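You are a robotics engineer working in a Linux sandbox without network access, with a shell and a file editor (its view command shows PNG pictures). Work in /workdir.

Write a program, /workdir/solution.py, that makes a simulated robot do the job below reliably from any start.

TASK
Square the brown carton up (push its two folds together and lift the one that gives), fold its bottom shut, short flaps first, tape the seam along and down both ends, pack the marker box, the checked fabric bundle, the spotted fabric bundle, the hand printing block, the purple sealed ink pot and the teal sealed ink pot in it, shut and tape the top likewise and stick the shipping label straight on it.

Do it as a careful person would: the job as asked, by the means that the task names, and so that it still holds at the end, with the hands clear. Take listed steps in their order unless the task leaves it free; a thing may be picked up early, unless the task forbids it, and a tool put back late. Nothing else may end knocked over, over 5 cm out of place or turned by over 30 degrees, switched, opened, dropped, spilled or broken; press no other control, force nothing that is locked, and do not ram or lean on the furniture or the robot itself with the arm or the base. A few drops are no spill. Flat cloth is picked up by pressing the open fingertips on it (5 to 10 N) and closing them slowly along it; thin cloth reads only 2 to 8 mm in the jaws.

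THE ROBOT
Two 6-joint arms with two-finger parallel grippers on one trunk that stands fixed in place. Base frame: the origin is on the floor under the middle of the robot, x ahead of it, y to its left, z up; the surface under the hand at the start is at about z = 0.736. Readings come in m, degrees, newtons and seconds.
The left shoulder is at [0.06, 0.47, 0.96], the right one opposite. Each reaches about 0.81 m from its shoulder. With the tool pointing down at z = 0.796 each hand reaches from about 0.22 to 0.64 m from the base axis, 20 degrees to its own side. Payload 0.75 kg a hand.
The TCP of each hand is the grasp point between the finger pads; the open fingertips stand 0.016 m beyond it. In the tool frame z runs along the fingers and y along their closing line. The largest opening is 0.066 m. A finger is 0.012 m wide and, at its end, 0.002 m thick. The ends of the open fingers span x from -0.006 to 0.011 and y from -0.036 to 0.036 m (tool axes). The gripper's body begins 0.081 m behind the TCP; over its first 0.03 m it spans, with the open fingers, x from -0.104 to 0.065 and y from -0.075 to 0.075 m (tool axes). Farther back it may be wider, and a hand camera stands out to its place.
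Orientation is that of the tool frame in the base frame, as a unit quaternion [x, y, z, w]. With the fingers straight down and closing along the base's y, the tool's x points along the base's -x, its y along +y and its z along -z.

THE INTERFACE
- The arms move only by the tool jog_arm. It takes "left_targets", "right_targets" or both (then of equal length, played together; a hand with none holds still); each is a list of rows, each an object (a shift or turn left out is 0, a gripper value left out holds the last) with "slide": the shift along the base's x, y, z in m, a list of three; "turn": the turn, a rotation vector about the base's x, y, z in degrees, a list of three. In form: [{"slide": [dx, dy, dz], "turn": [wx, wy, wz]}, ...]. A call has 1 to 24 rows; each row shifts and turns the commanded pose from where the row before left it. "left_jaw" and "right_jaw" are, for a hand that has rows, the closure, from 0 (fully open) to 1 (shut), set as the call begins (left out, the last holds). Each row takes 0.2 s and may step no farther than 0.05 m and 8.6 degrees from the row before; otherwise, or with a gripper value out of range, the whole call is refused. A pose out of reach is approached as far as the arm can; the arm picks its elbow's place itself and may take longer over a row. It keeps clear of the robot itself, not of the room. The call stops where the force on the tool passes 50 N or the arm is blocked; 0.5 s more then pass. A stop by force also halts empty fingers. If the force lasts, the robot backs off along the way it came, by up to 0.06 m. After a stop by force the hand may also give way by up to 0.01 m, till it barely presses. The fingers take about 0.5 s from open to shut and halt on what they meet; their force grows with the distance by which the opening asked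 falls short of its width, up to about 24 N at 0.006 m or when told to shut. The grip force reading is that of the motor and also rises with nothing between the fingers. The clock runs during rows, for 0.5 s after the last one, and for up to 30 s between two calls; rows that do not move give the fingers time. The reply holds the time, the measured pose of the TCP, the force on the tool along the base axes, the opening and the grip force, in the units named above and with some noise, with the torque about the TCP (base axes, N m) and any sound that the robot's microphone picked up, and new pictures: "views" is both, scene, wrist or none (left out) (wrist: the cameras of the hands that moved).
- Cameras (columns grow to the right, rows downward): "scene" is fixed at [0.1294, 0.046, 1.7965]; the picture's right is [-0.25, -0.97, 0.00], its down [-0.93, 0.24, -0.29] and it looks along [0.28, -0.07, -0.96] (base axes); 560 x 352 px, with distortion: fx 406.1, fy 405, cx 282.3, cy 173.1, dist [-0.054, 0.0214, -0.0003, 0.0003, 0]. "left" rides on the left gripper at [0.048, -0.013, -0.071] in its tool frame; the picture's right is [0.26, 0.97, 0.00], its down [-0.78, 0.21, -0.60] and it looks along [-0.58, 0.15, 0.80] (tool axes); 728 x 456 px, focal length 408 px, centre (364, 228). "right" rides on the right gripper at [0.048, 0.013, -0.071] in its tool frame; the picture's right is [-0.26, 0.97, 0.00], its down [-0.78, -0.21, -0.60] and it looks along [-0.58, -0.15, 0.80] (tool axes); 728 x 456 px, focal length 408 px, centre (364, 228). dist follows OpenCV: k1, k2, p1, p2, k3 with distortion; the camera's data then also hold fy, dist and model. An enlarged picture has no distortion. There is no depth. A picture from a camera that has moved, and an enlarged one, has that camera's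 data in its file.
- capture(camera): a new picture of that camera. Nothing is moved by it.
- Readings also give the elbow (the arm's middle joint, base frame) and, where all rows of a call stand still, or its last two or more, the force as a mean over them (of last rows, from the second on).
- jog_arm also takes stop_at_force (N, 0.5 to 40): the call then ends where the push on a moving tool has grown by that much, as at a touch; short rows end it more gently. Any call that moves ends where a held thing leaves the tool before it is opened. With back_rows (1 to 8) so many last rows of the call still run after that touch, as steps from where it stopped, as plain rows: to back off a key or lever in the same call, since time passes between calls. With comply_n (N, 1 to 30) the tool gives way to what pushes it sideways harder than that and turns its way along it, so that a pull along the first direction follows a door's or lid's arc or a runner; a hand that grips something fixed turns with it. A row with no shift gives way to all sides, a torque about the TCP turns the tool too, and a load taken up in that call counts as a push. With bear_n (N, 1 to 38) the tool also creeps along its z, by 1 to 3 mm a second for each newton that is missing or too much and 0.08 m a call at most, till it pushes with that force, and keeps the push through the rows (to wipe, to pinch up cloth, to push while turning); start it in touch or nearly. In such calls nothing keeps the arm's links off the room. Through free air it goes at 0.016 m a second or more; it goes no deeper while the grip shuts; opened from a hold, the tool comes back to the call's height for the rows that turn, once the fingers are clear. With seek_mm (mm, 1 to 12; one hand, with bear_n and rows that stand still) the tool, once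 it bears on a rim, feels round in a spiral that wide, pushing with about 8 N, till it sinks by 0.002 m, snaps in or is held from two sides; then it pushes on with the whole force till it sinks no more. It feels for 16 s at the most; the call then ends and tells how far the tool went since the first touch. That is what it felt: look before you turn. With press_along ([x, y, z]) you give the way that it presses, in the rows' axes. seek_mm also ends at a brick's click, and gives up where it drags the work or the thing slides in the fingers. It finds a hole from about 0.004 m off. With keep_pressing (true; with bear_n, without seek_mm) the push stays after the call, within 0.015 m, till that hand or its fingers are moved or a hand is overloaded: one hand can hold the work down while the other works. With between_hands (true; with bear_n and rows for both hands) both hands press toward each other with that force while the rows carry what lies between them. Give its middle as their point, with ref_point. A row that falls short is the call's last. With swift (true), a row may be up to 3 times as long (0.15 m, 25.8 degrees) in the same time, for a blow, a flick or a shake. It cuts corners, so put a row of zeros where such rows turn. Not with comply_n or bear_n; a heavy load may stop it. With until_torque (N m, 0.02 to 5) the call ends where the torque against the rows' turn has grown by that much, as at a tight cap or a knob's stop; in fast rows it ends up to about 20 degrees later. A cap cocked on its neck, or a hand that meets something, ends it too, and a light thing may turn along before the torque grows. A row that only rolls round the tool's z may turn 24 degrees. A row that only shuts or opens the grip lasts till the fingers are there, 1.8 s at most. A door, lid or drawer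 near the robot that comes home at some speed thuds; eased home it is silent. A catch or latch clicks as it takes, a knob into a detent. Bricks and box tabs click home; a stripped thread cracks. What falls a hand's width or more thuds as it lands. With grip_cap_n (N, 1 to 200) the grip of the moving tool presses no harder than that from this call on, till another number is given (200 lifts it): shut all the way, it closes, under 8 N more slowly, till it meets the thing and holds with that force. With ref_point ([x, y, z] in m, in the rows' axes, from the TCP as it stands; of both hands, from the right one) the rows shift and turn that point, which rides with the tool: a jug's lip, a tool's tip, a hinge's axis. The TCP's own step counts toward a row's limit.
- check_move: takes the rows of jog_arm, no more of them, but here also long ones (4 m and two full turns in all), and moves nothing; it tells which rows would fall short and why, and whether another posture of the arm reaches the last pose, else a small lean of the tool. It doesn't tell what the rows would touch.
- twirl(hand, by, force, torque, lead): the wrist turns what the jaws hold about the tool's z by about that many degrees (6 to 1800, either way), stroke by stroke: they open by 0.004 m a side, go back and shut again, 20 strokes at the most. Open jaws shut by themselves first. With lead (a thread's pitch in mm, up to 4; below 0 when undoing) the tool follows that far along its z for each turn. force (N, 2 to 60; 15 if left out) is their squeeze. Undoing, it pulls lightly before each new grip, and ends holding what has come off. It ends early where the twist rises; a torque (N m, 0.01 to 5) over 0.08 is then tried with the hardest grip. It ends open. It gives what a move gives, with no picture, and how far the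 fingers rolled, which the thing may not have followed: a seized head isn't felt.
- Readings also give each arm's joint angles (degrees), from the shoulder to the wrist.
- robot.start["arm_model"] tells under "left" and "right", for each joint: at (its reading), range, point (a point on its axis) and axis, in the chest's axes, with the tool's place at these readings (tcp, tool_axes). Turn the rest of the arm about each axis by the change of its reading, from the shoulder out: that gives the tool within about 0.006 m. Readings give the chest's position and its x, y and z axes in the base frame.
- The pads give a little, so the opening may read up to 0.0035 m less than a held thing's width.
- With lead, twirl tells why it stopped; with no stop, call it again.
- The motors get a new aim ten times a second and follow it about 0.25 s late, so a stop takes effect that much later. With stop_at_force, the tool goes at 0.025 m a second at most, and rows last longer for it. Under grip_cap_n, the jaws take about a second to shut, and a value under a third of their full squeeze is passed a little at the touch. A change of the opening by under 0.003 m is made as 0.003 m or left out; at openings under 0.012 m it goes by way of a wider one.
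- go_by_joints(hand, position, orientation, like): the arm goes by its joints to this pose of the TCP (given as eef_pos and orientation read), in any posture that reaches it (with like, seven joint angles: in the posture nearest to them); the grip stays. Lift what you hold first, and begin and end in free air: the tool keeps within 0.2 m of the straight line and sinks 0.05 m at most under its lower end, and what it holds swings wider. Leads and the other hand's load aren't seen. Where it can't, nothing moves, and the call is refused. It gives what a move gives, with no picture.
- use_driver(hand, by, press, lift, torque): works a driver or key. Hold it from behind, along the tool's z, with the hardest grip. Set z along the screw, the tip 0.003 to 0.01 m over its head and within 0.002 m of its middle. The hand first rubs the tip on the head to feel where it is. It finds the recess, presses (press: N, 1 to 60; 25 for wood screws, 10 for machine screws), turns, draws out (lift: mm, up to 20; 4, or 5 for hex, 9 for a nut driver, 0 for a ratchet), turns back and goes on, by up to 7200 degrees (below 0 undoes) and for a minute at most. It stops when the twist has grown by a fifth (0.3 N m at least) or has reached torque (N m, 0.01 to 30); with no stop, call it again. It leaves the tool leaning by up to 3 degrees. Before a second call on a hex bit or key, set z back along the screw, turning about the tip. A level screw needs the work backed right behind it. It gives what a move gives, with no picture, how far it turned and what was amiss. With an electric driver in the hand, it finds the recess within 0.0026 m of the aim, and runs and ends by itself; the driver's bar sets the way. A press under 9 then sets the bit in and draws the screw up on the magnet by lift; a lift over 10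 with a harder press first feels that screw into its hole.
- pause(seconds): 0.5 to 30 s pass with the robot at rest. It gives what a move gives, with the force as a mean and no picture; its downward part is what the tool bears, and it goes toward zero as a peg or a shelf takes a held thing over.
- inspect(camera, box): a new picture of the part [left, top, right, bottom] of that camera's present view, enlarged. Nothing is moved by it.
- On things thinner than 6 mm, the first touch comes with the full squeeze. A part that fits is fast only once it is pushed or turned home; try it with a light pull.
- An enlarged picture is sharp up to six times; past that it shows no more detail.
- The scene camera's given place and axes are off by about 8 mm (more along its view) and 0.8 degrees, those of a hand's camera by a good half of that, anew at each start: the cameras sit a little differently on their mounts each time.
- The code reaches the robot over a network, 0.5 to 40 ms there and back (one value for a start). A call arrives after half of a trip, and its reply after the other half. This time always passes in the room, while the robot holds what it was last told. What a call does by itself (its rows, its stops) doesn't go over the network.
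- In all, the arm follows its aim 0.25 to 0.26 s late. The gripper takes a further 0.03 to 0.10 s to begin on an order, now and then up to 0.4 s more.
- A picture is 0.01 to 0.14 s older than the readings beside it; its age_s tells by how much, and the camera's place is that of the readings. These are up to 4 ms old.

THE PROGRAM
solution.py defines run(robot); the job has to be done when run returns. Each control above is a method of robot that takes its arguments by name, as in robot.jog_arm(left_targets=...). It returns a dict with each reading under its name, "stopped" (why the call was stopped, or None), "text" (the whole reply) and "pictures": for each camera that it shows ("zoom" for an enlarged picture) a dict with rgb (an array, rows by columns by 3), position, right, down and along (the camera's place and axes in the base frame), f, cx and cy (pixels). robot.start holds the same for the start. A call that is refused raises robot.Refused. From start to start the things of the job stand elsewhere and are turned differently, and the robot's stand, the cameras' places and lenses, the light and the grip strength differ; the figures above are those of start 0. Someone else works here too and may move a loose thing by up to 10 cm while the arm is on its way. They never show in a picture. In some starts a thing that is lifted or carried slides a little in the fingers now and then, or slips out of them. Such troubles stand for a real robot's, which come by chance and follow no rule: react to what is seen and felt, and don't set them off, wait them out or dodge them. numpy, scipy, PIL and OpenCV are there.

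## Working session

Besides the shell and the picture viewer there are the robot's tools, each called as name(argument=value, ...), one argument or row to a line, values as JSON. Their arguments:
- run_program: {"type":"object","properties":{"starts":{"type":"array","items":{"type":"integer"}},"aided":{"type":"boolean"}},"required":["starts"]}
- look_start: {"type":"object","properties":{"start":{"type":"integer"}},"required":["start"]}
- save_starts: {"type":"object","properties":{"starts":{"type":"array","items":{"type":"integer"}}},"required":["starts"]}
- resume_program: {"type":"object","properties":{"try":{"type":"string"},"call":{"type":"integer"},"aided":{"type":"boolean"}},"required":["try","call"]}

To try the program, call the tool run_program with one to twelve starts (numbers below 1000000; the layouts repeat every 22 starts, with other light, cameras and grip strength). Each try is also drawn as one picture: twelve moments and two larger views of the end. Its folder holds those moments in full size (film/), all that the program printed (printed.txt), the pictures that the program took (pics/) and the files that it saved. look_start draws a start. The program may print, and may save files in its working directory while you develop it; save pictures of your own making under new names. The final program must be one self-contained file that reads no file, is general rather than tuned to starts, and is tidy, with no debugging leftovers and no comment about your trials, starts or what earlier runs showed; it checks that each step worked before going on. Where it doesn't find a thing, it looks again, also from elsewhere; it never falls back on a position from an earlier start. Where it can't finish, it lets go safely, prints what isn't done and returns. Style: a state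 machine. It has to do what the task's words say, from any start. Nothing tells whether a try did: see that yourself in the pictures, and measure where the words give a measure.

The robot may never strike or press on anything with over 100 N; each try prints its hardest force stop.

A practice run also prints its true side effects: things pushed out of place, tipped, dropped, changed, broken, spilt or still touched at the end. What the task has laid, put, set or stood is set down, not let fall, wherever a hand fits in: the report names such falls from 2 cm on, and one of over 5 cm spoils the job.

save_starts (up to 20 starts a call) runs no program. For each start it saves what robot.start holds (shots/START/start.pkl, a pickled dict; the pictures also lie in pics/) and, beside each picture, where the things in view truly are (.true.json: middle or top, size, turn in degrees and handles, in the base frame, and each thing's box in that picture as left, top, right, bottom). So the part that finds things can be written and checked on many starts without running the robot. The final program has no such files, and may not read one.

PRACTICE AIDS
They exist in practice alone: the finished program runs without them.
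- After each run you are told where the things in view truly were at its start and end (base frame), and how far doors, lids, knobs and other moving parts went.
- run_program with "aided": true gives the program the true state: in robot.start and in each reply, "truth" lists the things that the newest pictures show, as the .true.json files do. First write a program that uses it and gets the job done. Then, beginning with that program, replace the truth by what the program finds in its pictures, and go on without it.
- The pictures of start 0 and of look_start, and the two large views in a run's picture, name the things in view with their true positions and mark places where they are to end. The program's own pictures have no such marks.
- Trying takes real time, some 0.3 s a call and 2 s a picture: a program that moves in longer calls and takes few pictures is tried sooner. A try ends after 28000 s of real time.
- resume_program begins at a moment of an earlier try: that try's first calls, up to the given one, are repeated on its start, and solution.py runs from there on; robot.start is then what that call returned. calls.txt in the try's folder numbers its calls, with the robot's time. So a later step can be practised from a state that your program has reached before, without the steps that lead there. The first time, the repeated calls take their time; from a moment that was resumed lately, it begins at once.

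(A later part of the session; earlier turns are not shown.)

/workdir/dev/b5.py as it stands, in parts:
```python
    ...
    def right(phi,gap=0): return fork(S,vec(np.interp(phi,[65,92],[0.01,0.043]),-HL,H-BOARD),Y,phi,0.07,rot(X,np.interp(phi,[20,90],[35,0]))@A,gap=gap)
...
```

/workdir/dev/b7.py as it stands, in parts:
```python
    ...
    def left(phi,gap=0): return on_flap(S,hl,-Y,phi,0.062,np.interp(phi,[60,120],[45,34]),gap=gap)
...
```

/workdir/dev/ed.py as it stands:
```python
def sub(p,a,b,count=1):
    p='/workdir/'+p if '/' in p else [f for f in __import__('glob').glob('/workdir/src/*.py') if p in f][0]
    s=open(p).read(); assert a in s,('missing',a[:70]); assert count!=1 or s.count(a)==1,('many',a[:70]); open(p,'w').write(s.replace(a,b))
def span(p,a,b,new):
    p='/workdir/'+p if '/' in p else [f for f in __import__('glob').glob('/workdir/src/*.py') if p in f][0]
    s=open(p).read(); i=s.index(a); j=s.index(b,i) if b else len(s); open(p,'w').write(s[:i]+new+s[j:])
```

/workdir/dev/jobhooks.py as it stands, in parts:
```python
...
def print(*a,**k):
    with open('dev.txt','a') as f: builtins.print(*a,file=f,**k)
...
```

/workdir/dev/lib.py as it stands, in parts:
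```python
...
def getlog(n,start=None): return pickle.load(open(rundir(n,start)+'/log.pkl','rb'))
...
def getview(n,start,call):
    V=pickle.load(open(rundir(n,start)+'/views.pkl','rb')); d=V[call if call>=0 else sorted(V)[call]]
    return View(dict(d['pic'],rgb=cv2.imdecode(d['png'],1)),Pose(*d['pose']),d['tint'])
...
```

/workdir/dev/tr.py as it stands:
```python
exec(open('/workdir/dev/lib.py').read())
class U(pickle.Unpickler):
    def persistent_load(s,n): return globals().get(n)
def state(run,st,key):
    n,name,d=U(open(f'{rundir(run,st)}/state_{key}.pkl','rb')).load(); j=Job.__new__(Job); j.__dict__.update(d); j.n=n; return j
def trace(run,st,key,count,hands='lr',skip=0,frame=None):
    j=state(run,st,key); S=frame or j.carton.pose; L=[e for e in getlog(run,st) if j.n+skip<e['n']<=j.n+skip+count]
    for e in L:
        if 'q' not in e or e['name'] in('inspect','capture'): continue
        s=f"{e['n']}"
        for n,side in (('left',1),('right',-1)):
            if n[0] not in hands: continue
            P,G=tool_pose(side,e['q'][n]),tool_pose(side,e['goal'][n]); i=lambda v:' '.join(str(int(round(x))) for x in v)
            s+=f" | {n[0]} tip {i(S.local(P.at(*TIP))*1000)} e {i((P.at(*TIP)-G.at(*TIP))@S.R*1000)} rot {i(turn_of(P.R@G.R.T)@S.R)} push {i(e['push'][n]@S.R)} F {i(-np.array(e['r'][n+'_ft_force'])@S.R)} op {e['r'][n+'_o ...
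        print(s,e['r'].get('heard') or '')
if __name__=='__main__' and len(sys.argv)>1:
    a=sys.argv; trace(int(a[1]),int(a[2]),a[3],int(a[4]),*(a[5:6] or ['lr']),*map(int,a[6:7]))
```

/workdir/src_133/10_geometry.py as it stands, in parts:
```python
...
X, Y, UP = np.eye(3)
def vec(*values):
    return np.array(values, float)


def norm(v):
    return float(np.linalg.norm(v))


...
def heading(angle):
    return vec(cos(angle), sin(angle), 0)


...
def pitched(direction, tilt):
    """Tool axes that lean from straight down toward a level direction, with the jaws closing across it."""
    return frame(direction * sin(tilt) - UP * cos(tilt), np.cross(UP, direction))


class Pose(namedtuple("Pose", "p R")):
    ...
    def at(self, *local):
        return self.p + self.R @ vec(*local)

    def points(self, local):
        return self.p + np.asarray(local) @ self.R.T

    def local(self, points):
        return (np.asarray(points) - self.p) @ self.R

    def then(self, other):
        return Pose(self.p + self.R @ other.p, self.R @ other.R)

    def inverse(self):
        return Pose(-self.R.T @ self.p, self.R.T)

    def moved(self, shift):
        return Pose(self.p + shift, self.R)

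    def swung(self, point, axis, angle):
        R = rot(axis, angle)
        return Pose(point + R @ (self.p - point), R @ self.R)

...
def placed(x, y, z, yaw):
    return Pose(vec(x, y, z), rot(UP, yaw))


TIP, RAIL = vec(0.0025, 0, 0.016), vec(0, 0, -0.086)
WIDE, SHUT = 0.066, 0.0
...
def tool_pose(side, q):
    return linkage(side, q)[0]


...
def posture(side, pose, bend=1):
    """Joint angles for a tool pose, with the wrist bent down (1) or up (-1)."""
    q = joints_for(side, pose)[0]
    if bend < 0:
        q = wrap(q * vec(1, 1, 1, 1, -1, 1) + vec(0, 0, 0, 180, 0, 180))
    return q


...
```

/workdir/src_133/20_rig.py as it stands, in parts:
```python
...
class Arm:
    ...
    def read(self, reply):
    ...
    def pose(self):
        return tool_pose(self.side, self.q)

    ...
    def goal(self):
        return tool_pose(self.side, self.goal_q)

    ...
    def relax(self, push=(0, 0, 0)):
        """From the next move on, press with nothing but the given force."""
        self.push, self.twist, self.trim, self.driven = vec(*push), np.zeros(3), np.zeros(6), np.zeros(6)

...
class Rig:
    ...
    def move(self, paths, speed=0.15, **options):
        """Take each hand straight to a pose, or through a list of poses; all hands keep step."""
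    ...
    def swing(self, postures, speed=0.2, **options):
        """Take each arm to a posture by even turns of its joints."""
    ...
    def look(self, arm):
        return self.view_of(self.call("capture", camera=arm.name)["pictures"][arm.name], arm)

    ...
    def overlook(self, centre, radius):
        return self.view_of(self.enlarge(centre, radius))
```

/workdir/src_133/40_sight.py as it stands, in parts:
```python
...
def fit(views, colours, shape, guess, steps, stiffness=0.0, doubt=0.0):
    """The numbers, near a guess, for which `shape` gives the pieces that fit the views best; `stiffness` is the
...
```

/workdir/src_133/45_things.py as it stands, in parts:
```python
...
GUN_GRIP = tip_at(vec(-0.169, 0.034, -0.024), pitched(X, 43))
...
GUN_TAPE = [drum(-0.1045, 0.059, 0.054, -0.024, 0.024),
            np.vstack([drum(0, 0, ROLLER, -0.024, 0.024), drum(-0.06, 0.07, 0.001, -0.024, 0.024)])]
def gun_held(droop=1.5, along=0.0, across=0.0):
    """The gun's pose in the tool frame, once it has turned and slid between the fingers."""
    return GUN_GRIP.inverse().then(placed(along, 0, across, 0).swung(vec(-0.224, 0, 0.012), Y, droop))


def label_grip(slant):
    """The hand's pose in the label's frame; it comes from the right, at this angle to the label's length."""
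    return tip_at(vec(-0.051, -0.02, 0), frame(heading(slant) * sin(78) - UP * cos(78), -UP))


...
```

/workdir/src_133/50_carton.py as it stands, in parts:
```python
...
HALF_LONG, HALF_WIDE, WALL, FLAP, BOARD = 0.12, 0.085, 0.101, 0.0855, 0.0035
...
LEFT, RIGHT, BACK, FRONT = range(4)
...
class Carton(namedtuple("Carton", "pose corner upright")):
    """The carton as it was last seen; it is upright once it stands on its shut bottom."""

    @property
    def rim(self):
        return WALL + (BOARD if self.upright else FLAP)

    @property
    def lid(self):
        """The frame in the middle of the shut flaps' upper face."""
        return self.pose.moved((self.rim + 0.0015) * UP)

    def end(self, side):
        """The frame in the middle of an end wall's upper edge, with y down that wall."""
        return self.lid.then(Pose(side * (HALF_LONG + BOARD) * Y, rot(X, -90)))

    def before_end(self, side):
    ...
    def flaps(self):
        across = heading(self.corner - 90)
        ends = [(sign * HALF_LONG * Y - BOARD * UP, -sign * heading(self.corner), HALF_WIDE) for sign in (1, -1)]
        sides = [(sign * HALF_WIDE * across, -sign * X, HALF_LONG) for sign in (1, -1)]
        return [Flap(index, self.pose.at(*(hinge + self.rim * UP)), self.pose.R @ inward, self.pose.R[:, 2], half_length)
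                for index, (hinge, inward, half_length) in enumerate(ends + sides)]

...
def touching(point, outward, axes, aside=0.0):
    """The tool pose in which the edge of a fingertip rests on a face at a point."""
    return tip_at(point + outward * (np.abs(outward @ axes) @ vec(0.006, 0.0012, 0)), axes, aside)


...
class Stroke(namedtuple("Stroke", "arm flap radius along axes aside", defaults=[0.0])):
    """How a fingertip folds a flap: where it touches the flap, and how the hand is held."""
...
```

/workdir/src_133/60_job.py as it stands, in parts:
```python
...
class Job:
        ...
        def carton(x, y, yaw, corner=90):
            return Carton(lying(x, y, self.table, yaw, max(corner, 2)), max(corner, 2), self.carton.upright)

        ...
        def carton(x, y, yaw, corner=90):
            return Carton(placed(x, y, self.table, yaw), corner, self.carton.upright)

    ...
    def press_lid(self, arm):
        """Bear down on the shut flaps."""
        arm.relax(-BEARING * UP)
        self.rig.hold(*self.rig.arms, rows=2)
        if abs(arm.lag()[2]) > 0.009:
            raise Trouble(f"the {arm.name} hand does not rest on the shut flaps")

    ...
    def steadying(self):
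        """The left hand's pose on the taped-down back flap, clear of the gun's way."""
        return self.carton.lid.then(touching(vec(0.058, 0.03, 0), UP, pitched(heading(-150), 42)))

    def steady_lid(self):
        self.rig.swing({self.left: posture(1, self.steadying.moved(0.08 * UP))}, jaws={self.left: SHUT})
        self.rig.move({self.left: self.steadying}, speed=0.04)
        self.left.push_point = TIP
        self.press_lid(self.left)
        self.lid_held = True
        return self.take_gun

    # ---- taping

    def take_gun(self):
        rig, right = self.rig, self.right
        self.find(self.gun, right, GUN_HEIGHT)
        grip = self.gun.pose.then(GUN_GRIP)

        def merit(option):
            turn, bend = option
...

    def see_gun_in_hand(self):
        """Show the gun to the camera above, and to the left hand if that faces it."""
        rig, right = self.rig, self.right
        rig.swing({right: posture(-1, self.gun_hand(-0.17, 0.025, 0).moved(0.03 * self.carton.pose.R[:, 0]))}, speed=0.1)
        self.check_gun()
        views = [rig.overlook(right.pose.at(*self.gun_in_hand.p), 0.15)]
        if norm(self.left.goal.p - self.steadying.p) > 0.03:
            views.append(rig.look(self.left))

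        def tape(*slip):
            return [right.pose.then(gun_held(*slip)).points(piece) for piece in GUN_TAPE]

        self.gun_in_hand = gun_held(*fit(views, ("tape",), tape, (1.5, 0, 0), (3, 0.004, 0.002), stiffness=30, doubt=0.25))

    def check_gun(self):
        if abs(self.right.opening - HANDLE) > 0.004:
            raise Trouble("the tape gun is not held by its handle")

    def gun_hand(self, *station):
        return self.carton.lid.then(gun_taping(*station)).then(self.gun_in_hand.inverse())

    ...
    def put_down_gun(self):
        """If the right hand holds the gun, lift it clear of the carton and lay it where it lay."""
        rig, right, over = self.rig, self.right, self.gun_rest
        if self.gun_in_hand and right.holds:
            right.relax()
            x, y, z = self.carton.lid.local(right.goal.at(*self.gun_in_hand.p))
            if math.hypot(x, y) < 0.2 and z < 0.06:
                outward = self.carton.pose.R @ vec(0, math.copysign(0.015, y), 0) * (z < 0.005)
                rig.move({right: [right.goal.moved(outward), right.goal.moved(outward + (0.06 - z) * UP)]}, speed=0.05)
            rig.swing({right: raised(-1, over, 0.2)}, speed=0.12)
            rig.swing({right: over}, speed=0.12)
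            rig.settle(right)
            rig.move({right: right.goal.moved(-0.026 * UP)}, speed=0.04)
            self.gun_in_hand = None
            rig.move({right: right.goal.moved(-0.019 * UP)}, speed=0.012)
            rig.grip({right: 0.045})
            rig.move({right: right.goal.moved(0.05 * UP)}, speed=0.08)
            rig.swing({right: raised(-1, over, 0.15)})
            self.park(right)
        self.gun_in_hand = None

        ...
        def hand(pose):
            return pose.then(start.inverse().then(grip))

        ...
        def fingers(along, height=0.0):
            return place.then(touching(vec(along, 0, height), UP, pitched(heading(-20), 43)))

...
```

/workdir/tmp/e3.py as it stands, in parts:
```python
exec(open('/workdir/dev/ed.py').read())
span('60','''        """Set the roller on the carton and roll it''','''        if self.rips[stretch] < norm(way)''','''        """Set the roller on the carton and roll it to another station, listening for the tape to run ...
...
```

View /workdir/tmp/m.png

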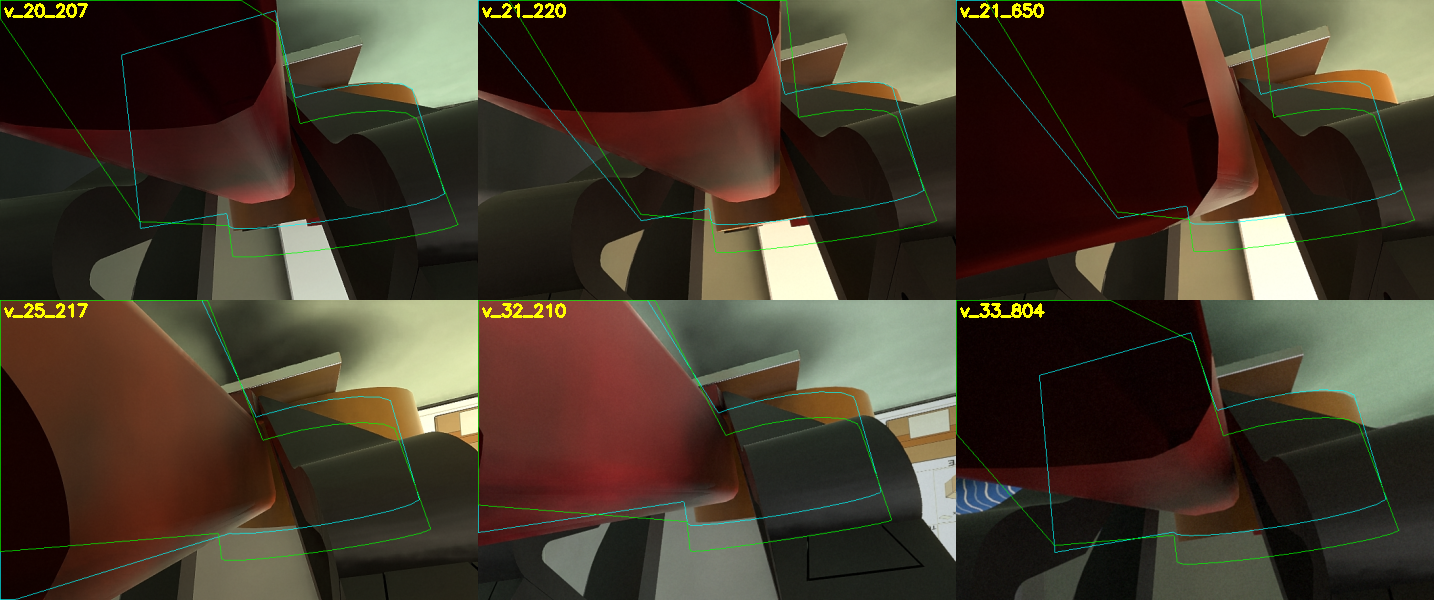

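```bash
cd /workdir; cat dev/lib.py; cat > tmp/g8.py <<'E'
exec(open('/workdir/dev/cv.py').read())
import glob
def held(droop,along,across): return GUN_GRIP.inverse().then(placed(along,0,across-0.003,0).swung(vec(-0.1,0,0),Y,droop))
D=[]
for d in sorted(glob.glob('/workdir/runs/133_start*')):
  run,st=map(int,d.split('/')[-1].split('_start')); L=getlog(run,st); V=pickle.load(open(d+'/views.pkl','rb'))
  for f in sorted(glob.glob(d+'/state_tape_near_end*.pkl'))[:3]:
    j=state(run,st,f.split('state_')[1][:-4]); k=min(k for k in V if k>j.n); vs=[getview(run,st,k)]+([getview(run,st,k+1)] if k+1 in V else [])
    e=[e for e in L if e['n']==k][0]; P=tool_pose(-1,e['q']['right']); t=[t for t in e['r']['truth'] if 'gun' in t['name']][0]
    true=1.5+t['tilt']-math.degrees(math.acos(P.then(gun_held()).R[2,2]))
    D.append((st,k,vs,P,true,t))
if __name__=='__main__' and len(sys.argv)==1:
  for st,k,vs,P,true,t in D:
    s=f'{st} {k} true {true:5.1f}'
    for v in vs:
        r=fit([v],('tape',),lambda *a:[P.then(held(*a)).points(p) for p in GUN_TAPE],(-2,0,0),(5,0.004,0.008),stiffness=30,doubt=0.1); s+=f' | {r[0]:5.1f} {r[1]*1000:3.0f} {r[2]*1000:3.0f}'
    print(s)
E
python3 tmp/g8.py
```

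```text
import glob as _g
exec(''.join(open(f).read() for f in sorted(_g.glob('/workdir/src/*.py'))))
import json,pickle,glob,os,sys,time
np.set_printoptions(precision=4,suppress=True,linewidth=200)
def rundir(n,start=None): return glob.glob(f'/workdir/runs/{int(n):03d}_start{"*" if start is None else start}')[0]
def getlog(n,start=None): return pickle.load(open(rundir(n,start)+'/log.pkl','rb'))
def out(im,name='m'): cv2.imwrite(f'/workdir/tmp/{name}.png',np.ascontiguousarray(im[:,:,::-1]))
def loadpic(f):
    f=f[:-4] if f.endswith('.png') else f
    p=json.load(open(f+'.json'))
    p={k:(np.array(v) if isinstance(v,list) else v) for k,v in p.items()}
    p['rgb']=cv2.imread(f+'.png')[:,:,::-1].copy()
    return p
def tile(ims,cols):
    h=max(i.shape[0] for i in ims);w=max(i.shape[1] for i in ims)
    ims=[np.pad(i,((0,h-i.shape[0]),(0,w-i.shape[1]),(0,0))) for i in ims]
    while len(ims)%cols: ims.append(np.zeros_like(ims[0]))
    return np.vstack([np.hstack(ims[i:i+cols]) for i in range(0,len(ims),cols)])
def getview(n,start,call):
    V=pickle.load(open(rundir(n,start)+'/views.pkl','rb')); d=V[call if call>=0 else sorted(V)[call]]
    return View(dict(d['pic'],rgb=cv2.imdecode(d['png'],1)),Pose(*d['pose']),d['tint'])
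COL=dict(table=(0,90,0),grey=(90,90,90),card=(200,140,60),tape=(255,200,0),red=(255,0,0),blue=(0,0,255),teal=(0,200,200),purple=(160,0,255),pink=(255,120,200),green=(0,255,0),lilac=(200,180,255),white=(255,255,255))
def classes(v):
    im=np.zeros_like(v.rgb)
    for k,c in COL.items(): im[v.colours[k]]=c
    return im
def drawn(v,pieces,col=(0,255,255),im=None):
    im=v.rgb.copy() if im is None else im
    cv2.drawContours(im,cv2.findContours(outline(v,pieces),1,2)[0],-1,col,1); return im
20 212 true  -4.4 |  -5.2  -1   4 |  -5.2   1   3
20 663 true  -4.5 |  -5.7  -1   3 |  -5.9   1   4
21 225 true  -5.7 |  -6.3  -7   6 |  -5.7  -1   7
21 654 true   0.3 |   0.2  -4  -1 |  -1.6  -2  -3
22 217 true  -5.1 |  -2.8  -6  -2 |  -6.1  -5   1
22 647 true  -4.9 |  -3.1  -6   2 |  -5.6  -3   2
23 222 true  -5.0 |  -6.2   5   2 |  -5.5   3   4
23 656 true   0.6 |  -1.0 -10  -1 |  -2.3   1  -4
24 280 true  -5.1 |  -0.3  -1   7 |  -5.4  -1   4
24 708 true  -5.2 |  -1.7   1   8 |  -6.0  -1   5
25 222 true   2.9 |  12.6  -3   6 |  -0.5  -0  -2
25 717 true   0.5 |   7.9  -4   5 |  -2.2  -2  -1
29 213 true  -6.6 |  -7.1  -1   5 |  -7.0  -1   6
29 642 true  -2.5 |  -3.9  -4  -5 |  -4.2  -1  -5
32 214 true   0.4 |   4.5  -1   1 |  -1.6   1  -6
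33 220 true  -5.5 |  -7.4  -4  -7 |  -6.1  -2   3
33 668 true  -5.8 |  -2.2   2   2 |  -7.2  -1   5
33 808 true  -5.1 |  -3.5   0   1
35 217 true   1.7 |   2.1  -1  -2 |  -1.2  -3  -4
35 672 true   0.3 |   1.0  -5   0 |  -2.3  -1  -2
37 287 true  -4.9 |  -3.0  -2   5 |  -5.6  -1   2
37 729 true  -5.5 |  -1.6   0   4 |  -5.1  -1   2
40 220 true  -4.9 |  -6.1  -5  -1 |  -5.5  -1   3
40 675 true   3.2 |   3.2  -4  -4 |  -0.3   3  -8
```

```bash
cd /workdir; sed -n 545,606p src/60_job.py; grep -n "gun_held" src/*.py dev/dry*.py; grep -n "def give_up" -A32 src/60_job.py; grep -n "def withdraw" -A36 src/60_job.py; grep -n "^def raised" -A22 src/*.py; grep -n "^def lifted" -A16 src/*.py
```

```text
        rig.move({right: pinch.moved(0.06 * UP)}, jaws={right: 0.036})
        rig.move({right: pinch}, speed=0.06)
        rig.grip({right: SHUT})
        self.check_pinch(right)
        start = self.carton.pose
        site = site.moved((start.p[2] - site.p[2]) * UP)
        way = [start.toward(site, done).moved(0.008 * UP) for done in np.linspace(0, 1, 7)] + [site]
        left.relax()
        rig.move({arm: [pose.then(start.inverse().then(arm.goal)) for pose in way] for arm in rig.arms}, speed=0.05)
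        left.relax(-6 * UP)
        rig.hold(left)
        self.check_pinch(left)
        rig.grip({right: 0.036})
        rig.move({right: [right.goal.moved(0.055 * UP), right.goal.moved(site.R @ vec(-0.04, 0, 0.055))]}, speed=0.08)
        self.carton = self.carton._replace(pose=site)
        self.see_carton((88, 88, LEVERED, 0))
        return self.fold_front

    def fold_front(self):
        """Crease the front flap with one finger opposite the left hand, so that the push does not turn the carton.
        Then shut it where the left hand keeps its room; the other finger now backs the front wall."""
        rig, left, right = self.rig, self.left, self.right
        stroke = Stroke(right, self.carton.flaps[FRONT], 0.055, 0.045, self.carton.pose.R @ rot(Y, -20) @ pitched(Y, 30), -WIDE / 2)
        nearer = stroke._replace(along=-0.04)
        rig.move({right: [stroke.pose(0, 0.03).moved(0.04 * UP), stroke.pose(0, 0.02), stroke.pose(0, 0.002)]}, speed=0.1, jaws={right: WIDE})
        self.bend(stroke, range(15, 91, 15), left)
        left.relax(-6 * UP)
        right.relax()
        rig.move({left: [left.goal] * 4, right: [stroke.pose(70), stroke.pose(50), stroke.pose(35, 0.006), nearer.pose(35, 0.006)]}, speed=0.07)
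        self.bend(nearer, (45, 60, 75, 90), left)
        self.press_lid(right)
        return self.fold_back

    def release_back_flap(self):
        """Ease the levered flap back first; it would jam in open jaws that stand askew to it."""
        rig, left, back = self.rig, self.left, self.carton.flaps[BACK]
        self.levered = False
        left.relax()
        rig.move({left: left.goal.swung(back.hinge, back.axis, self.sprung[BACK] - LEVERED)}, speed=0.05)
        rig.grip({left: 0.036})
        rig.move({left: [left.goal.moved(self.carton.pose.R @ vec(-0.012, 0.075, height)) for height in (0.04, 0.07)]}, speed=0.08)

    def fold_back(self):
        """Let the back flap go, shut it from outside and hold both long flaps down with the left hand."""
        rig, left, right = self.rig, self.left, self.right
        self.release_back_flap()
        self.see_carton((90, 90, self.sprung[BACK], 90))
        axes = self.carton.pose.R
        stroke = Stroke(left, self.carton.flaps[BACK], 0.066, -0.05, axes @ pitched(-Y, 35), 0.019)
        rig.swing({left: posture(1, stroke.pose(15, 0.01).moved(axes @ vec(0, 0.16, 0.06)))}, speed=0.1)
        rig.move({left: [stroke.pose(15, 0.01).moved(axes @ vec(0, 0.05, 0.05)), stroke.pose(15, 0.01)]}, speed=0.08)
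        self.bend(stroke, (45, 60, 75, 90))
        left.push_point = TIP
        right.relax()
        self.press_lid(left)
        rig.move({right: right.goal.moved(axes @ vec(-0.03, -0.05, 0.08))})
        self.park(right)
        self.see_carton(SHUT_FLAPS)
        self.check_site(self.taping_sites[self.carton.upright])
        self.lid_held = True
        return self.take_gun

src/45_things.py:75:def gun_held(droop=1.5, along=0.0, across=0.0):
src/60_job.py:688:        self.gun_in_hand = gun_held()
src/60_job.py:702:            return [right.pose.then(gun_held(*slip)).points(piece) for piece in GUN_TAPE]
src/60_job.py:704:        self.gun_in_hand = gun_held(*fit(views, ("tape",), tape, (1.5, 0, 0), (3, 0.004, 0.002), stiffness=30, doubt=0.25))
63:    def give_up(self):
64-        self.put_down_gun()
65-        self.put_down_good()
66-        self.withdraw(self.right, self.left)
67-
68-    # ---- clearing the hands
69-
70-    def park(self, *arms):
71-        for arm in arms:
72-            arm.relax()
73-        self.rig.swing({arm: PARKED for arm in arms})
74-
75-    def rise(self, arm, height=0.23):
76-        """Raise a hand's fingertips straight up to a height above the table."""
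77-        arm.relax()
78-        track = [arm.goal_q]
79-        for _ in np.arange(arm.goal.at(*TIP)[2], self.table + height, 0.015):
80-            q = joints_for(arm.side, lifted(arm.side, tool_pose(arm.side, track[-1]), 0.015), track[-1])[0]
81-            track.append(q if ease(q) > -3 and np.abs(q - track[-1]).max() < 8 else raised(arm.side, track[-1], 0.015))
82-        self.rig.play({arm: track})
83-
84-    def withdraw(self, *arms):
85-        """Let go, back away and park, one hand after the other; a hand that holds the carton goes last."""
86-        for arm in sorted(arms, key=lambda arm: arm.holds):
87-            arm.relax()
88-            if self.levered and arm is self.left:
89-                self.release_back_flap()
90-            if np.abs(arm.goal_q - PARKED).max() > 5:
91-                self.rig.hold(arm)
92-                self.rig.grip({arm: min(arm.opening + 0.016, WIDE)}, grip_cap_n=200)
93-                for length in (0.06, 0.03):
94-                    clear = arm.goal.moved(0.01 * UP - length * arm.goal.R[:, 2])
95-                    if ease(joints_for(arm.side, clear, arm.goal_q)[0]) > -6 and clear.at(0, 0, -HAND)[0] > 0.15:
84:    def withdraw(self, *arms):
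85-        """Let go, back away and park, one hand after the other; a hand that holds the carton goes last."""
86-        for arm in sorted(arms, key=lambda arm: arm.holds):
87-            arm.relax()
88-            if self.levered and arm is self.left:
89-                self.release_back_flap()
90-            if np.abs(arm.goal_q - PARKED).max() > 5:
91-                self.rig.hold(arm)
92-                self.rig.grip({arm: min(arm.opening + 0.016, WIDE)}, grip_cap_n=200)
93-                for length in (0.06, 0.03):
94-                    clear = arm.goal.moved(0.01 * UP - length * arm.goal.R[:, 2])
95-                    if ease(joints_for(arm.side, clear, arm.goal_q)[0]) > -6 and clear.at(0, 0, -HAND)[0] > 0.15:
96-                        self.rig.move({arm: clear}, speed=0.05)
97-                        break
98-                self.rise(arm, 0.32)
99-                self.park(arm)
100-            self.rig.go_by_joints(arm, PARKED)
101-            self.lid_held &= arm is self.right
102-
103-    # ---- looking
104-
105-    def views_of_table(self, arm, near):
106-        """One view after another: from above, then from a free hand in other postures."""
107-        if near:
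108-            yield self.rig.overlook(near.p, 0.2)
109-        for y in (0.35, 0, 0.6, -0.35):
110-            yield self.rig.overlook(vec(0.48, y * arm.side, self.table), 0.26)
111-        for q in SURVEY[[13, 4, 12, 6]]:
112-            self.rig.swing({arm: q})
113-            view = self.rig.look(arm)
114-            self.park(arm)
115-            yield view
116-
117-    def find(self, thing, arm, height=0.0):
118-        for view in self.views_of_table(arm, thing.pose):
119-            pose = thing.search(view, arm.table + height)
120-            if pose:
src/60_job.py:15:def raised(side, q, height):
src/60_job.py-16-    """The same for a posture, with the wrist's joints unchanged."""
src/60_job.py-17-    return np.r_[posture(side, lifted(side, tool_pose(side, q), height))[:3], q[3:]]
src/60_job.py-18-
src/60_job.py-19-
src/60_job.py-20-class Job:
src/60_job.py-21-    """A state machine: each state is a method that does one step, checks it and returns the next state. A failed
src/60_job.py-22-    check raises Trouble; each stage of the job names a state that then sees how things stand and picks up from there."""
src/60_job.py-23-
src/60_job.py-24-    MOST_MISHAPS = 4
src/60_job.py-25-
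src/60_job.py-26-    def __init__(self, robot):
src/60_job.py-27-        self.rig = Rig(robot)
src/60_job.py-28-        self.left, self.right = self.rig.arms
src/60_job.py-29-        self.goods, self.gun, self.label = goods(), tape_gun(), shipping_label()
src/60_job.py-30-        self.stages = [("find the things", "review_table"),
src/60_job.py-31-                       ("square the carton up", "review_tube"),
src/60_job.py-32-                       ("fold and tape its bottom", "review_flaps"),
src/60_job.py-33-                       ("turn it over", "review_box"),
src/60_job.py-34-                       *((f"pack the {good.name}", "review_good") for good in self.goods),
src/60_job.py-35-                       ("fold and tape its top", "review_flaps"),
src/60_job.py-36-                       ("stick the label on", "review_label")]
src/60_job.py-37-        self.table, self.crease_strength, self.mishaps = TABLE, 1.1, 0
src/60_job.py:8:def lifted(side, pose, height):
src/60_job.py-9-    """A hand's pose that much higher, drawn in toward the shoulder if need be."""
src/60_job.py-10-    wrist = pose.at(0, 0, -HAND) + height * UP - shoulder(side)
src/60_job.py-11-    surplus = max(norm(level(wrist)) - math.sqrt(0.575 ** 2 - wrist[2] ** 2), 0)
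src/60_job.py-12-    return pose.moved(height * UP - surplus * unit(level(wrist)))
src/60_job.py-13-
src/60_job.py-14-
src/60_job.py-15-def raised(side, q, height):
src/60_job.py-16-    """The same for a posture, with the wrist's joints unchanged."""
src/60_job.py-17-    return np.r_[posture(side, lifted(side, tool_pose(side, q), height))[:3], q[3:]]
src/60_job.py-18-
src/60_job.py-19-
src/60_job.py-20-class Job:
src/60_job.py-21-    """A state machine: each state is a method that does one step, checks it and returns the next state. A failed
src/60_job.py-22-    check raises Trouble; each stage of the job names a state that then sees how things stand and picks up from there."""
src/60_job.py-23-
src/60_job.py-24-    MOST_MISHAPS = 4
```

```bash
cd /workdir; sed -n 37,67p src/60_job.py; cat dev/dryall.py | head -80
```

```text
        self.table, self.crease_strength, self.mishaps = TABLE, 1.1, 0
        self.edge = self.carton = self.crease_site = self.standing_sites = self.taping_sites = None
        self.gun_in_hand = self.gun_rest = self.pick = self.slant = None
        self.creased, self.rips = np.zeros(4), Counter()
        self.levered = self.lid_held = self.label_laid = False

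    def run(self):
        state = self.get_ready
        while state:
            state = self.step(state)
        print("Not done: " + "; ".join(task for task, _ in self.stages) if self.stages else "All done.")

    def step(self, state):
        try:
            return state()
        except Trouble as trouble:
            print(f"{state.__name__}: {trouble}")
            self.mishaps += 1
            if self.mishaps <= self.MOST_MISHAPS:
                return getattr(self, self.stages[0][1])
            return self.give_up if self.mishaps <= self.MOST_MISHAPS + 3 else None

    def end_stage(self):
        self.stages.pop(0)
        self.mishaps, self.creased, self.rips = 0, np.zeros(4), Counter()

    def give_up(self):
        self.put_down_gun()
        self.put_down_good()
        self.withdraw(self.right, self.left)

exec(open('/workdir/dev/dry.py').read())
class D2(Dry):
    def see_carton(s,*a,**k):
        if sys._getframe(1).f_code.co_name=='crease_walls': s.carton=s.carton.sheared(88)
    def grip_good(s,g):
        Job.grip_good(s,g); s.g0=g
    def withdraw(s,*a):
        if sys._getframe(1).f_code.co_name=='draw_good_near':
            g=s.goods[0]; g.pose=s.left.goal.then(s.g0.inverse().then(g.pose))
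        Job.withdraw(s,*a)
import re
for n in range(20):
    j=D2(n); state=j.take_stock; k=0
    while state and k<90:
        name=state.__name__; k+=1
        try: state=state()
        except Trouble as e: print(n,name,'TROUBLE',e); state=None
        r=j.report(name)
        if any(int(x)<38 for x in re.findall(r'q2 (\d+)',r)) or any(int(x)<3 for x in re.findall(r'rng (-?\d+)',r)) or any(int(x)>9 for x in re.findall(r'jump (\d+)',r)) or name in sys.argv[2:] and str(n) in sys.argv[1].split(','): print(n,r)
    if j.stages: print(n,'LEFT',j.stages[0])
    if k>=90: print(n,'LOOP',name)
print('done')
```

```bash
cd /workdir; cat dev/ed.py; cat > tmp/e.py <<'E'
exec(open('/workdir/dev/ed.py').read())
span('45','def gun_held(','\n\n\ndef label_grip','''def gun_held(droop=-4.0, along=0.0, across=0.0):
    """The gun's pose in the tool frame, once it has tipped about its roll and slid between the fingers."""
    return GUN_GRIP.inverse().then(placed(along, 0, across, 0).swung(vec(-0.1, 0, 0), Y, droop))''')
sub('60','''        views = [rig.overlook(right.pose.at(*self.gun_in_hand.p), 0.15)]
        if norm(self.left.goal.p - self.steadying.p) > 0.03:
            views.append(rig.look(self.left))
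''','''        views = rig.overlook(right.pose.at(*self.gun_in_hand.p), 0.15), rig.look(self.left)
''')
sub('60','"""Show the gun to the camera above, and to the left hand if that faces it."""','"""Show the gun to the left hand, which sees how it has tipped, and to the camera above, which sees where it is."""')
sub('60','''        self.gun_in_hand = gun_held(*fit(views, ("tape",), tape, (1.5, 0, 0), (3, 0.004, 0.002), stiffness=30, doubt=0.25))
''','''        slip = fit(views[1:], ("tape",), tape, (-4, 0, 0), (4, 0.004, 0.008), stiffness=30, doubt=0.1)
        self.gun_in_hand = gun_held(*fit(views, ("tape",), tape, slip, (0, 0.004, 0.004), stiffness=30, doubt=0.25))
''')
E
cp src/45_things.py tmp/45.bak; python3 tmp/e.py; sed -n 74,80p src/45_things.py; cat > tmp/g9.py <<'E'
import sys; sys.argv.append('x')
exec(open('/workdir/tmp/g8.py').read())
for st,k,vs,P,true,t in D:
    if len(vs)<2: continue
    tape=lambda *a:[P.then(gun_held(*a)).points(p) for p in GUN_TAPE]
    slip=fit(vs[1:],("tape",),tape,(-4,0,0),(4,0.004,0.008),stiffness=30,doubt=0.1); s=f'{st} {k} true {true:5.1f} fit {slip[0]:5.1f}'
    for v in (vs,vs[:1],vs[1:]):
        r=fit(v,("tape",),tape,slip,(0,0.004,0.004),stiffness=30,doubt=0.25); e=(P.then(gun_held(*r)).local(t['centre'])-(-0.1415,0.0505,-0.002))*1000
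        s+=f' | {r[1]*1000:3.0f} {r[2]*1000:3.0f} err {e[0]:3.0f} {e[2]:3.0f}'
    j=state(133,st,'tape_near_end'+('1' if k>500 else '')); c=[x for e in getlog(133,st) if e['n']==k for x in e['r']['truth'] if x['name']=='brown carton'][0]; cx=j.carton.lid.local(c['centre'])[0]; cx-=np.sign(cx)*(HALF_WIDE+BOARD/2)
    print(s,f'  carton {-cx*1000:3.0f}')
E
python3 tmp/g9.py
```

```text
def sub(p,a,b,count=1):
    p='/workdir/'+p if '/' in p else [f for f in __import__('glob').glob('/workdir/src/*.py') if p in f][0]
    s=open(p).read(); assert a in s,('missing',a[:70]); assert count!=1 or s.count(a)==1,('many',a[:70]); open(p,'w').write(s.replace(a,b))
def span(p,a,b,new):
    p='/workdir/'+p if '/' in p else [f for f in __import__('glob').glob('/workdir/src/*.py') if p in f][0]
    s=open(p).read(); i=s.index(a); j=s.index(b,i) if b else len(s); open(p,'w').write(s[:i]+new+s[j:])

def gun_held(droop=-4.0, along=0.0, across=0.0):
    """The gun's pose in the tool frame, once it has tipped about its roll and slid between the fingers."""
    return GUN_GRIP.inverse().then(placed(along, 0, across, 0).swung(vec(-0.1, 0, 0), Y, droop))


def label_grip(slant):
20 212 true   1.1 fit  -5.4 |   0   0 err  -1  -2 |  -1   1 err   0  -3 |   0   0 err  -1  -2   carton  -3
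20 663 true   1.0 fit  -5.8 |   1   1 err  -1  -2 |  -1   0 err   2  -2 |   1   1 err  -1  -2   carton  -3
21 225 true  -0.2 fit  -5.8 |  -3   4 err   4  -2 |  -5   3 err   6  -2 |  -3   4 err   4  -2   carton  -1
21 654 true   5.8 fit  -1.8 |  -3  -6 err   3   3 |  -6  -5 err   6   2 |  -3  -7 err   2   3   carton  -2
22 217 true   0.4 fit  -6.0 |  -7  -2 err   3   2 |  -8  -3 err   4   3 |  -7  -2 err   3   2   carton   2
22 647 true   0.6 fit  -5.7 |  -5  -1 err   3   1 |  -6  -2 err   4   2 |  -5  -1 err   3   1   carton  -3
23 222 true   0.5 fit  -5.4 |   4   1 err  -2   3 |   5  -0 err  -3   4 |   2   1 err  -0   3   carton   2
23 656 true   6.1 fit  -2.4 |   0  -6 err  -1   7 | -11  -5 err   9   6 |   1  -7 err  -3   8   carton  -1
24 280 true   0.4 fit  -5.5 |  -3   1 err   4  10 |  -2   0 err   4  11 |  -2   1 err   4  10   carton   6
24 708 true   0.3 fit  -5.8 |  -0   2 err   4   9 |   0   1 err   3  10 |  -0   2 err   4   9   carton   5
25 222 true   8.4 fit  -1.7 |  -0  -6 err   0   5 |  -1  -5 err   1   4 |  -1  -6 err   1   5   carton   1
25 717 true   6.0 fit  -3.3 |  -2  -4 err   1   4 |  -3  -2 err   3   2 |  -2  -5 err   1   5   carton  -1
29 213 true  -1.1 fit  -7.0 |  -2   3 err   0   3 |  -2   2 err  -0   4 |  -3   3 err   1   3   carton   0
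29 642 true   3.0 fit  -4.2 |  -6  -8 err  -1   4 |  -4  -8 err  -3   4 |  -4  -8 err  -3   4   carton  -2
32 214 true   5.9 fit  -2.0 |  -1 -10 err  -0   3 |   1 -11 err  -2   4 |  -3 -10 err   2   2   carton  -0
33 220 true  -0.0 fit  -6.1 |  -8  -1 err   7  14 |  -5  -4 err   5  17 |  -7  -0 err   6  13   carton   6
33 668 true  -0.3 fit  -7.3 |  -3   1 err   9  14 |   1  -3 err   5  18 |  -3   1 err   9  13   carton   5
35 217 true   7.2 fit  -1.3 |  -3  -7 err   0  16 |  -4  -7 err   0  16 |  -3  -7 err  -0  16   carton   6
35 672 true   5.8 fit  -2.3 |  -2  -5 err  -1  14 |  -7  -3 err   4  12 |  -2  -5 err  -1  14   carton   5
37 287 true   0.6 fit  -5.5 |  -1  -1 err   3   5 |  -0  -1 err   2   5 |  -1  -1 err   3   5   carton   1
37 729 true   0.0 fit  -5.1 |  -1  -0 err   2   4 |   1  -1 err   0   5 |  -3  -1 err   4   4   carton   0
40 220 true   0.6 fit  -5.5 |  -1  -0 err   1   6 |  -5  -3 err   5   9 |  -1   0 err   0   6   carton   2
40 675 true   8.7 fit  -0.6 |   3 -10 err  -2  12 |  -0  -8 err   1   9 |   3 -11 err  -2  12   carton   1
```

```bash
cd /workdir; cat > tmp/g9.py <<'E'
import sys; sys.argv.append('x')
exec(open('/workdir/tmp/g8.py').read())
for st,k,vs,P,true,t in D:
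    if len(vs)<2: continue
    tape=lambda *a:[P.then(gun_held(*a)).points(p) for p in GUN_TAPE]; s=f'{st} {k} true {true-5.5:5.1f}'
    for d in (0.1,0.25):
        r=fit(vs,("tape",),tape,(-4,0,0),(4,0.004,0.008),stiffness=30,doubt=d); s+=f' | {r[0]:5.1f} {r[1]*1000:3.0f} {r[2]*1000:3.0f}'
    print(s)
E
python3 tmp/g9.py | paste - -
```

```text
20 212 true  -4.4 |  -5.2   1   0 |  -4.9   0   1	20 663 true  -4.5 |  -5.6   1   1 |  -5.4   1   1
21 225 true  -5.7 |  -6.3  -3   3 |  -6.3  -3   3	21 654 true   0.3 |  -0.4  -3  -5 |   0.6  -2  -4
22 217 true  -5.1 |  -5.7  -7  -2 |  -5.5  -7  -1	22 647 true  -4.9 |  -5.2  -5  -0 |  -4.8  -5   0
23 222 true  -5.0 |  -5.7   4   1 |  -5.4   3   1	23 656 true   0.6 |  -0.9   1  -5 |  -0.9   1  -5
24 280 true  -5.1 |  -4.6  -2   2 |  -3.9  -2   3	24 708 true  -5.2 |  -5.3   0   2 |  -3.6  -0   4
25 222 true   2.9 |   5.0  -0  -1 |   8.0  -1   2	25 717 true   0.5 |   1.8  -2  -1 |   4.8  -2   2
29 213 true  -6.6 |  -7.1  -2   3 |  -6.8  -2   3	29 642 true  -2.5 |  -4.1  -4  -8 |  -3.8  -5  -8
32 214 true   0.4 |  -0.2   1  -8 |   1.2  -1  -6	33 220 true  -5.5 |  -6.7  -6  -1 |  -6.8  -7  -2
33 668 true  -5.8 |  -5.3  -0   2 |  -4.9  -2   3	35 217 true   1.7 |   0.8  -3  -5 |   1.5  -3  -4
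35 672 true   0.3 |  -0.4  -2  -3 |  -0.4  -2  -3	37 287 true  -4.9 |  -5.3  -1  -0 |  -4.6  -1   0
37 729 true  -5.5 |  -4.3  -2   0 |  -3.6  -2   1	40 220 true  -4.9 |  -5.7  -1   0 |  -4.4  -1   1
40 675 true   3.2 |   2.3   2  -8 |   2.8   2  -7	
```

```bash
cd /workdir; cat > tmp/e.py <<'E'
exec(open('/workdir/dev/ed.py').read())
span('60','    def see_gun_in_hand','    def check_gun','''    def see_gun_in_hand(self):
        """Show the gun to the left hand. A roller that is pressed on askew twists the gun out of the fingers."""
        rig, right = self.rig, self.right
        rig.swing({right: posture(-1, self.gun_hand(-0.17, 0.025, 0).moved(0.03 * self.carton.pose.R[:, 0]))}, speed=0.1)
        self.check_gun()

        def tape(*slip):
            return [right.pose.then(gun_held(*slip)).points(piece) for piece in GUN_TAPE]

        slip = fit([rig.look(self.left)], ("tape",), tape, (0, 0, 0), (4, 0.004, 0.008), stiffness=30, doubt=0.1)
        self.gun_in_hand = gun_held(*slip)

''')
span('45','def gun_held(','\n\n\ndef label_grip','''def gun_held(droop=0.0, along=0.0, across=0.0):
    """The gun's pose in the tool frame, once it has tipped about its roll and slid between the fingers.
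    As a rule the hand's camera bears on the handle and tips the roller up a little."""
    return GUN_GRIP.inverse().then(placed(along, 0, across, 0).swung(vec(-0.1, 0, 0), Y, droop - 4))''')
sub('60','''        axes = self.carton.pose.R
        stroke = Stroke(left, self.carton.flaps[BACK], 0.066, -0.05, axes @ pitched(-Y, 35), 0.019)
''','''        axes, stroke = self.carton.pose.R, self.back_stroke
''')
sub('60','''    def fold_back(self):
''','''    @property
    def back_stroke(self):
        return Stroke(self.left, self.carton.flaps[BACK], 0.066, -0.05, self.carton.pose.R @ pitched(-Y, 35), 0.019)

    def fold_back(self):
''')
span('60','    @property\n    def steadying','    # ---- taping','''    def steady_lid(self):
        """Hold flaps down again that are taped already."""
        rig, left, pose = self.rig, self.left, self.back_stroke.pose(90)
        rig.swing({left: posture(1, pose.moved(self.carton.pose.R @ vec(0, 0.05, 0.08)))}, jaws={left: 0.036})
        rig.move({left: [pose.moved(0.02 * UP), pose]}, speed=0.04)
        left.push_point = TIP
        self.press_lid(left)
        self.lid_held = True
        return self.take_gun

''')
sub('60','''        left.relax()
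        rig.move({left: left.goal.moved(0.01 * UP)}, speed=0.03)
        rig.move({left: [left.goal.moved(lid.R @ vec(0.01, 0.05, 0.04)), self.steadying.moved(0.015 * UP)]}, jaws={left: SHUT})
        rig.move({left: self.steadying}, speed=0.04)
''','''        left.relax()
        self.lid_held = False
        aside = lid.then(touching(vec(0.058, 0.03, 0), UP, pitched(heading(-150), 42)))
        rig.move({left: left.goal.moved(0.01 * UP)}, speed=0.03)
        rig.move({left: [left.goal.moved(lid.R @ vec(0.01, 0.05, 0.04)), aside.moved(0.015 * UP)]}, jaws={left: SHUT})
        rig.move({left: aside}, speed=0.04)
''')
sub('60','''        left.relax()
        self.lid_held = False
        rig.move({left: [left.goal.moved(0.01 * UP), left.goal''','''        left.relax()
        rig.move({left: [left.goal.moved(0.01 * UP), left.goal''')
sub('60','''            x, y, z = self.carton.lid.local(right.goal.at(*self.gun_in_hand.p))
            if math.hypot(x, y) < 0.2 and z < 0.06:
                outward = self.carton.pose.R @ vec(0, math.copysign(0.015, y), 0) * (z < 0.005)
                rig.move({right: [right.goal.moved(outward), right.goal.moved(outward + (0.06 - z) * UP)]}, speed=0.05)
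''','''            gun = self.carton.lid.inverse().then(right.goal).then(self.gun_in_hand)
            x, y, z = gun.p
            if math.hypot(x, y) < 0.2 and z < 0.05:
                y, lean = y + math.copysign(0.015, y) * (z < 0.005), min(-math.degrees(math.asin(gun.R[1, 0])), 25)
                rig.move({right: [self.gun_hand(y, height, lean) for height in (z, 0.05)]}, speed=0.05)
''')
E
python3 tmp/e.py; grep -n "steadying\|lid_held" src/*.py dev/*.py; grep -n "class Stroke" -A32 src/50_carton.py; grep -n "def press_lid" -A16 src/60_job.py; cat dev/dry.py | head -70
```

```text
src/60_job.py:41:        self.levered = self.lid_held = self.label_laid = False
src/60_job.py:101:            self.lid_held &= arm is self.right
src/60_job.py:607:        self.lid_held = True
src/60_job.py:614:        if self.lid_held and self.mishaps < 3:
src/60_job.py:653:        self.lid_held = True
src/60_job.py:753:        self.lid_held = False
180:class Stroke(namedtuple("Stroke", "arm flap radius along axes aside", defaults=[0.0])):
181-    """How a fingertip folds a flap: where it touches the flap, and how the hand is held."""
182-
183-    def point(self, fold):
184-        return self.flap.point(fold, self.radius, self.along)
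185-
186-    def pose(self, fold, gap=0.0):
187-        outward = self.flap.outward(fold)
188-        return touching(self.point(fold) + gap * outward, outward, self.axes, self.aside)
189-
190-    def force(self, fold):
191-        return self.flap.torque(fold) / self.radius
456:    def press_lid(self, arm):
457-        """Bear down on the shut flaps."""
458-        arm.relax(-BEARING * UP)
459-        self.rig.hold(*self.rig.arms, rows=2)
460-        if abs(arm.lag()[2]) > 0.009:
461-            raise Trouble(f"the {arm.name} hand does not rest on the shut flaps")
462-
463-    def brace(self):
464-        """Hold the standing carton by its back flap, and draw it to its place if it has strayed."""
465-        rig, right = self.rig, self.right
466-        self.see_carton(self.sprung, sheared=not self.carton.upright)
467-        pinch = self.carton.back_pinch(0)
468-        over = pinch.moved(self.carton.pose.R @ vec(0, -0.035, 0.06))
469-        rig.swing({right: posture(-1, over.moved(self.carton.pose.R @ vec(-0.03, -0.065, 0.01)))}, jaws={right: 0.046})
470-        rig.move({right: over}, speed=0.08)
471-        rig.settle(right, within=0.002)
472-        self.confirm_carton(self.sprung)
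exec(open('/workdir/dev/lib.py').read());exec(open('/workdir/dev/lay.py').read())
def lab(*a): pass
class DryRig(Rig):
    def __init__(s):
        s.left,s.right=s.arms=Arm('left',1),Arm('right',-1); s.trace=[]; s.reply={}; s.sounds=Counter(); s.time=0
        for a in s.arms: a.read_q=PARKED.copy(); a.reading=a.pose; a.rest(); a.opening=WIDE
    def play(s,tracks,jaws=None,**o):
        for a,op in (jaws or {}).items(): a.opening=op
        n=len(next(iter(tracks.values()))); s.time+=0.2*n+0.5
        for i in range(n):
            for a,t in tracks.items():
                jump=np.abs(t[i]-a.goal_q).max(); a.goal_q=a.read_q=np.array(t[i]); s.trace.append((a.side,a.goal_q,jump,s.left.goal_q,s.right.goal_q,a.opening))
    def go_by_joints(s,a,q): a.goal_q=a.read_q=np.array(q); s.time+=2
    def heard(s,x): return True
    def look(s,a): return type("V",(),{"painted":lambda *a:np.ones(1)})()
    def overlook(s,*a): pass
class Dry(Job):
    def __init__(s,n,edge=0.27,gun=None):
        global Rig
        keep=Rig; Rig=lambda r:DryRig(); Job.__init__(s,None); Rig=keep
        l=s.l=layout(n); c=l['brown carton']; s.table=s.left.table=s.right.table=c['foot_top_z'][0]; yaw=c['yaw']+90
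        m=np.array(c['centre'])-heading(yaw+90)*HALF_WIDE; s.carton=Carton(lying(*m[:2],s.table,yaw,2),2,False); G=pickle.load(open("/workdir/tmp/guns.pkl","rb"))[n]; s.edge=placed(*G["edge"]); s.gunp=gun or placed(*(G["gun"] or (0.68,-0.32,0.76,6)))
    def find(s,thing,arm,height=0.0):
        if thing.pose: return
        if thing is s.gun: thing.pose=s.gunp or placed(0.604,-0.381,s.table+height,4); return
        t=s.l.get(thing.name) or sorted(s.l['pots'].values(),key=lambda x:x['centre'][0])[-('teal' in thing.name)]
        thing.pose=placed(*t['centre'][:2],s.table+height,wrap(t['yaw']+90*('marker' not in thing.name),thing.period))
    def confirm(s,*a): pass
    def confirm_carton(s,*a): pass
    def check_label(s): s.end_stage()
    def check_tape(s): s.end_stage(); return s.take_label if s.carton.upright else s.turn_straight
    def see_label_in_hand(s): return label_grip(s.slant)
    def see_lying_carton(s,middle,corner=90): s.carton=Carton(lying(*middle[:2],s.table,0,corner),corner,s.carton.upright)
    def see_carton(s,*a,**k): pass
    def see_flat_carton(s): pass
    def squeeze(s,st,*a,**k):
        Job.squeeze(s,st,*a); c=(st[-1]+(2,))[2]; return math.sqrt(0.24**2+0.17**2+2*0.24*0.17*cos(c))
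    def feel_table(s,p): pass
    def check_pinch(s,a): pass
    def check_gun(s): pass
    def check_good(s): pass
    def see_gun_in_hand(s): s.rig.swing({s.right: posture(-1, s.gun_hand(-0.17, 0.025, 0).moved(0.03 * s.carton.pose.R[:, 0]))})
    def lay_tape(s,n,a,b,*t): s.move_gun(a,b)
    def see_which_way_up(s):
        s.carton=s.carton._replace(upright=True); s.see_lying_carton(vec(0.3435,-0.05,0)); return s.stand_up
    def report(s,name):
        o=f'{name:14s} t={s.rig.time:.0f}'
        for side in (1,-1):
            T=[t for t in s.rig.trace if t[0]==side]
            if T:
                Q=np.array([t[1] for t in T]); W=np.array([linkage(side,q)[2][3] for q in Q]); m=min((Q-JOINT_RANGE[:,0]).min(),(JOINT_RANGE[:,1]-Q).min()); low=W[W[:,0]<0.2]
                o+=f" | {'LR'[side<0]} q2 {Q[:,2].min():.0f} q4 {Q[np.abs(Q[:,4]).argmin(),4]:.0f} rng {m:.0f} jump {max(t[2] for t in T):.0f}"+(f" wrist {low[low[:,2].argmin()].round(2)}" if len(low) and low[:,2].min()<0.98 else '')
        s.rig.trace=[]; return o
def dry(n,show=None,**k):
    j=Dry(n,**k); state=j.take_stock
    while state:
        name=state.__name__
        try: state=state()
        except Trouble as e: print(n,name,'TROUBLE',e); state=None
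        r=j.report(name)
        if show is None or name in show: print(n,r)
    return j
```

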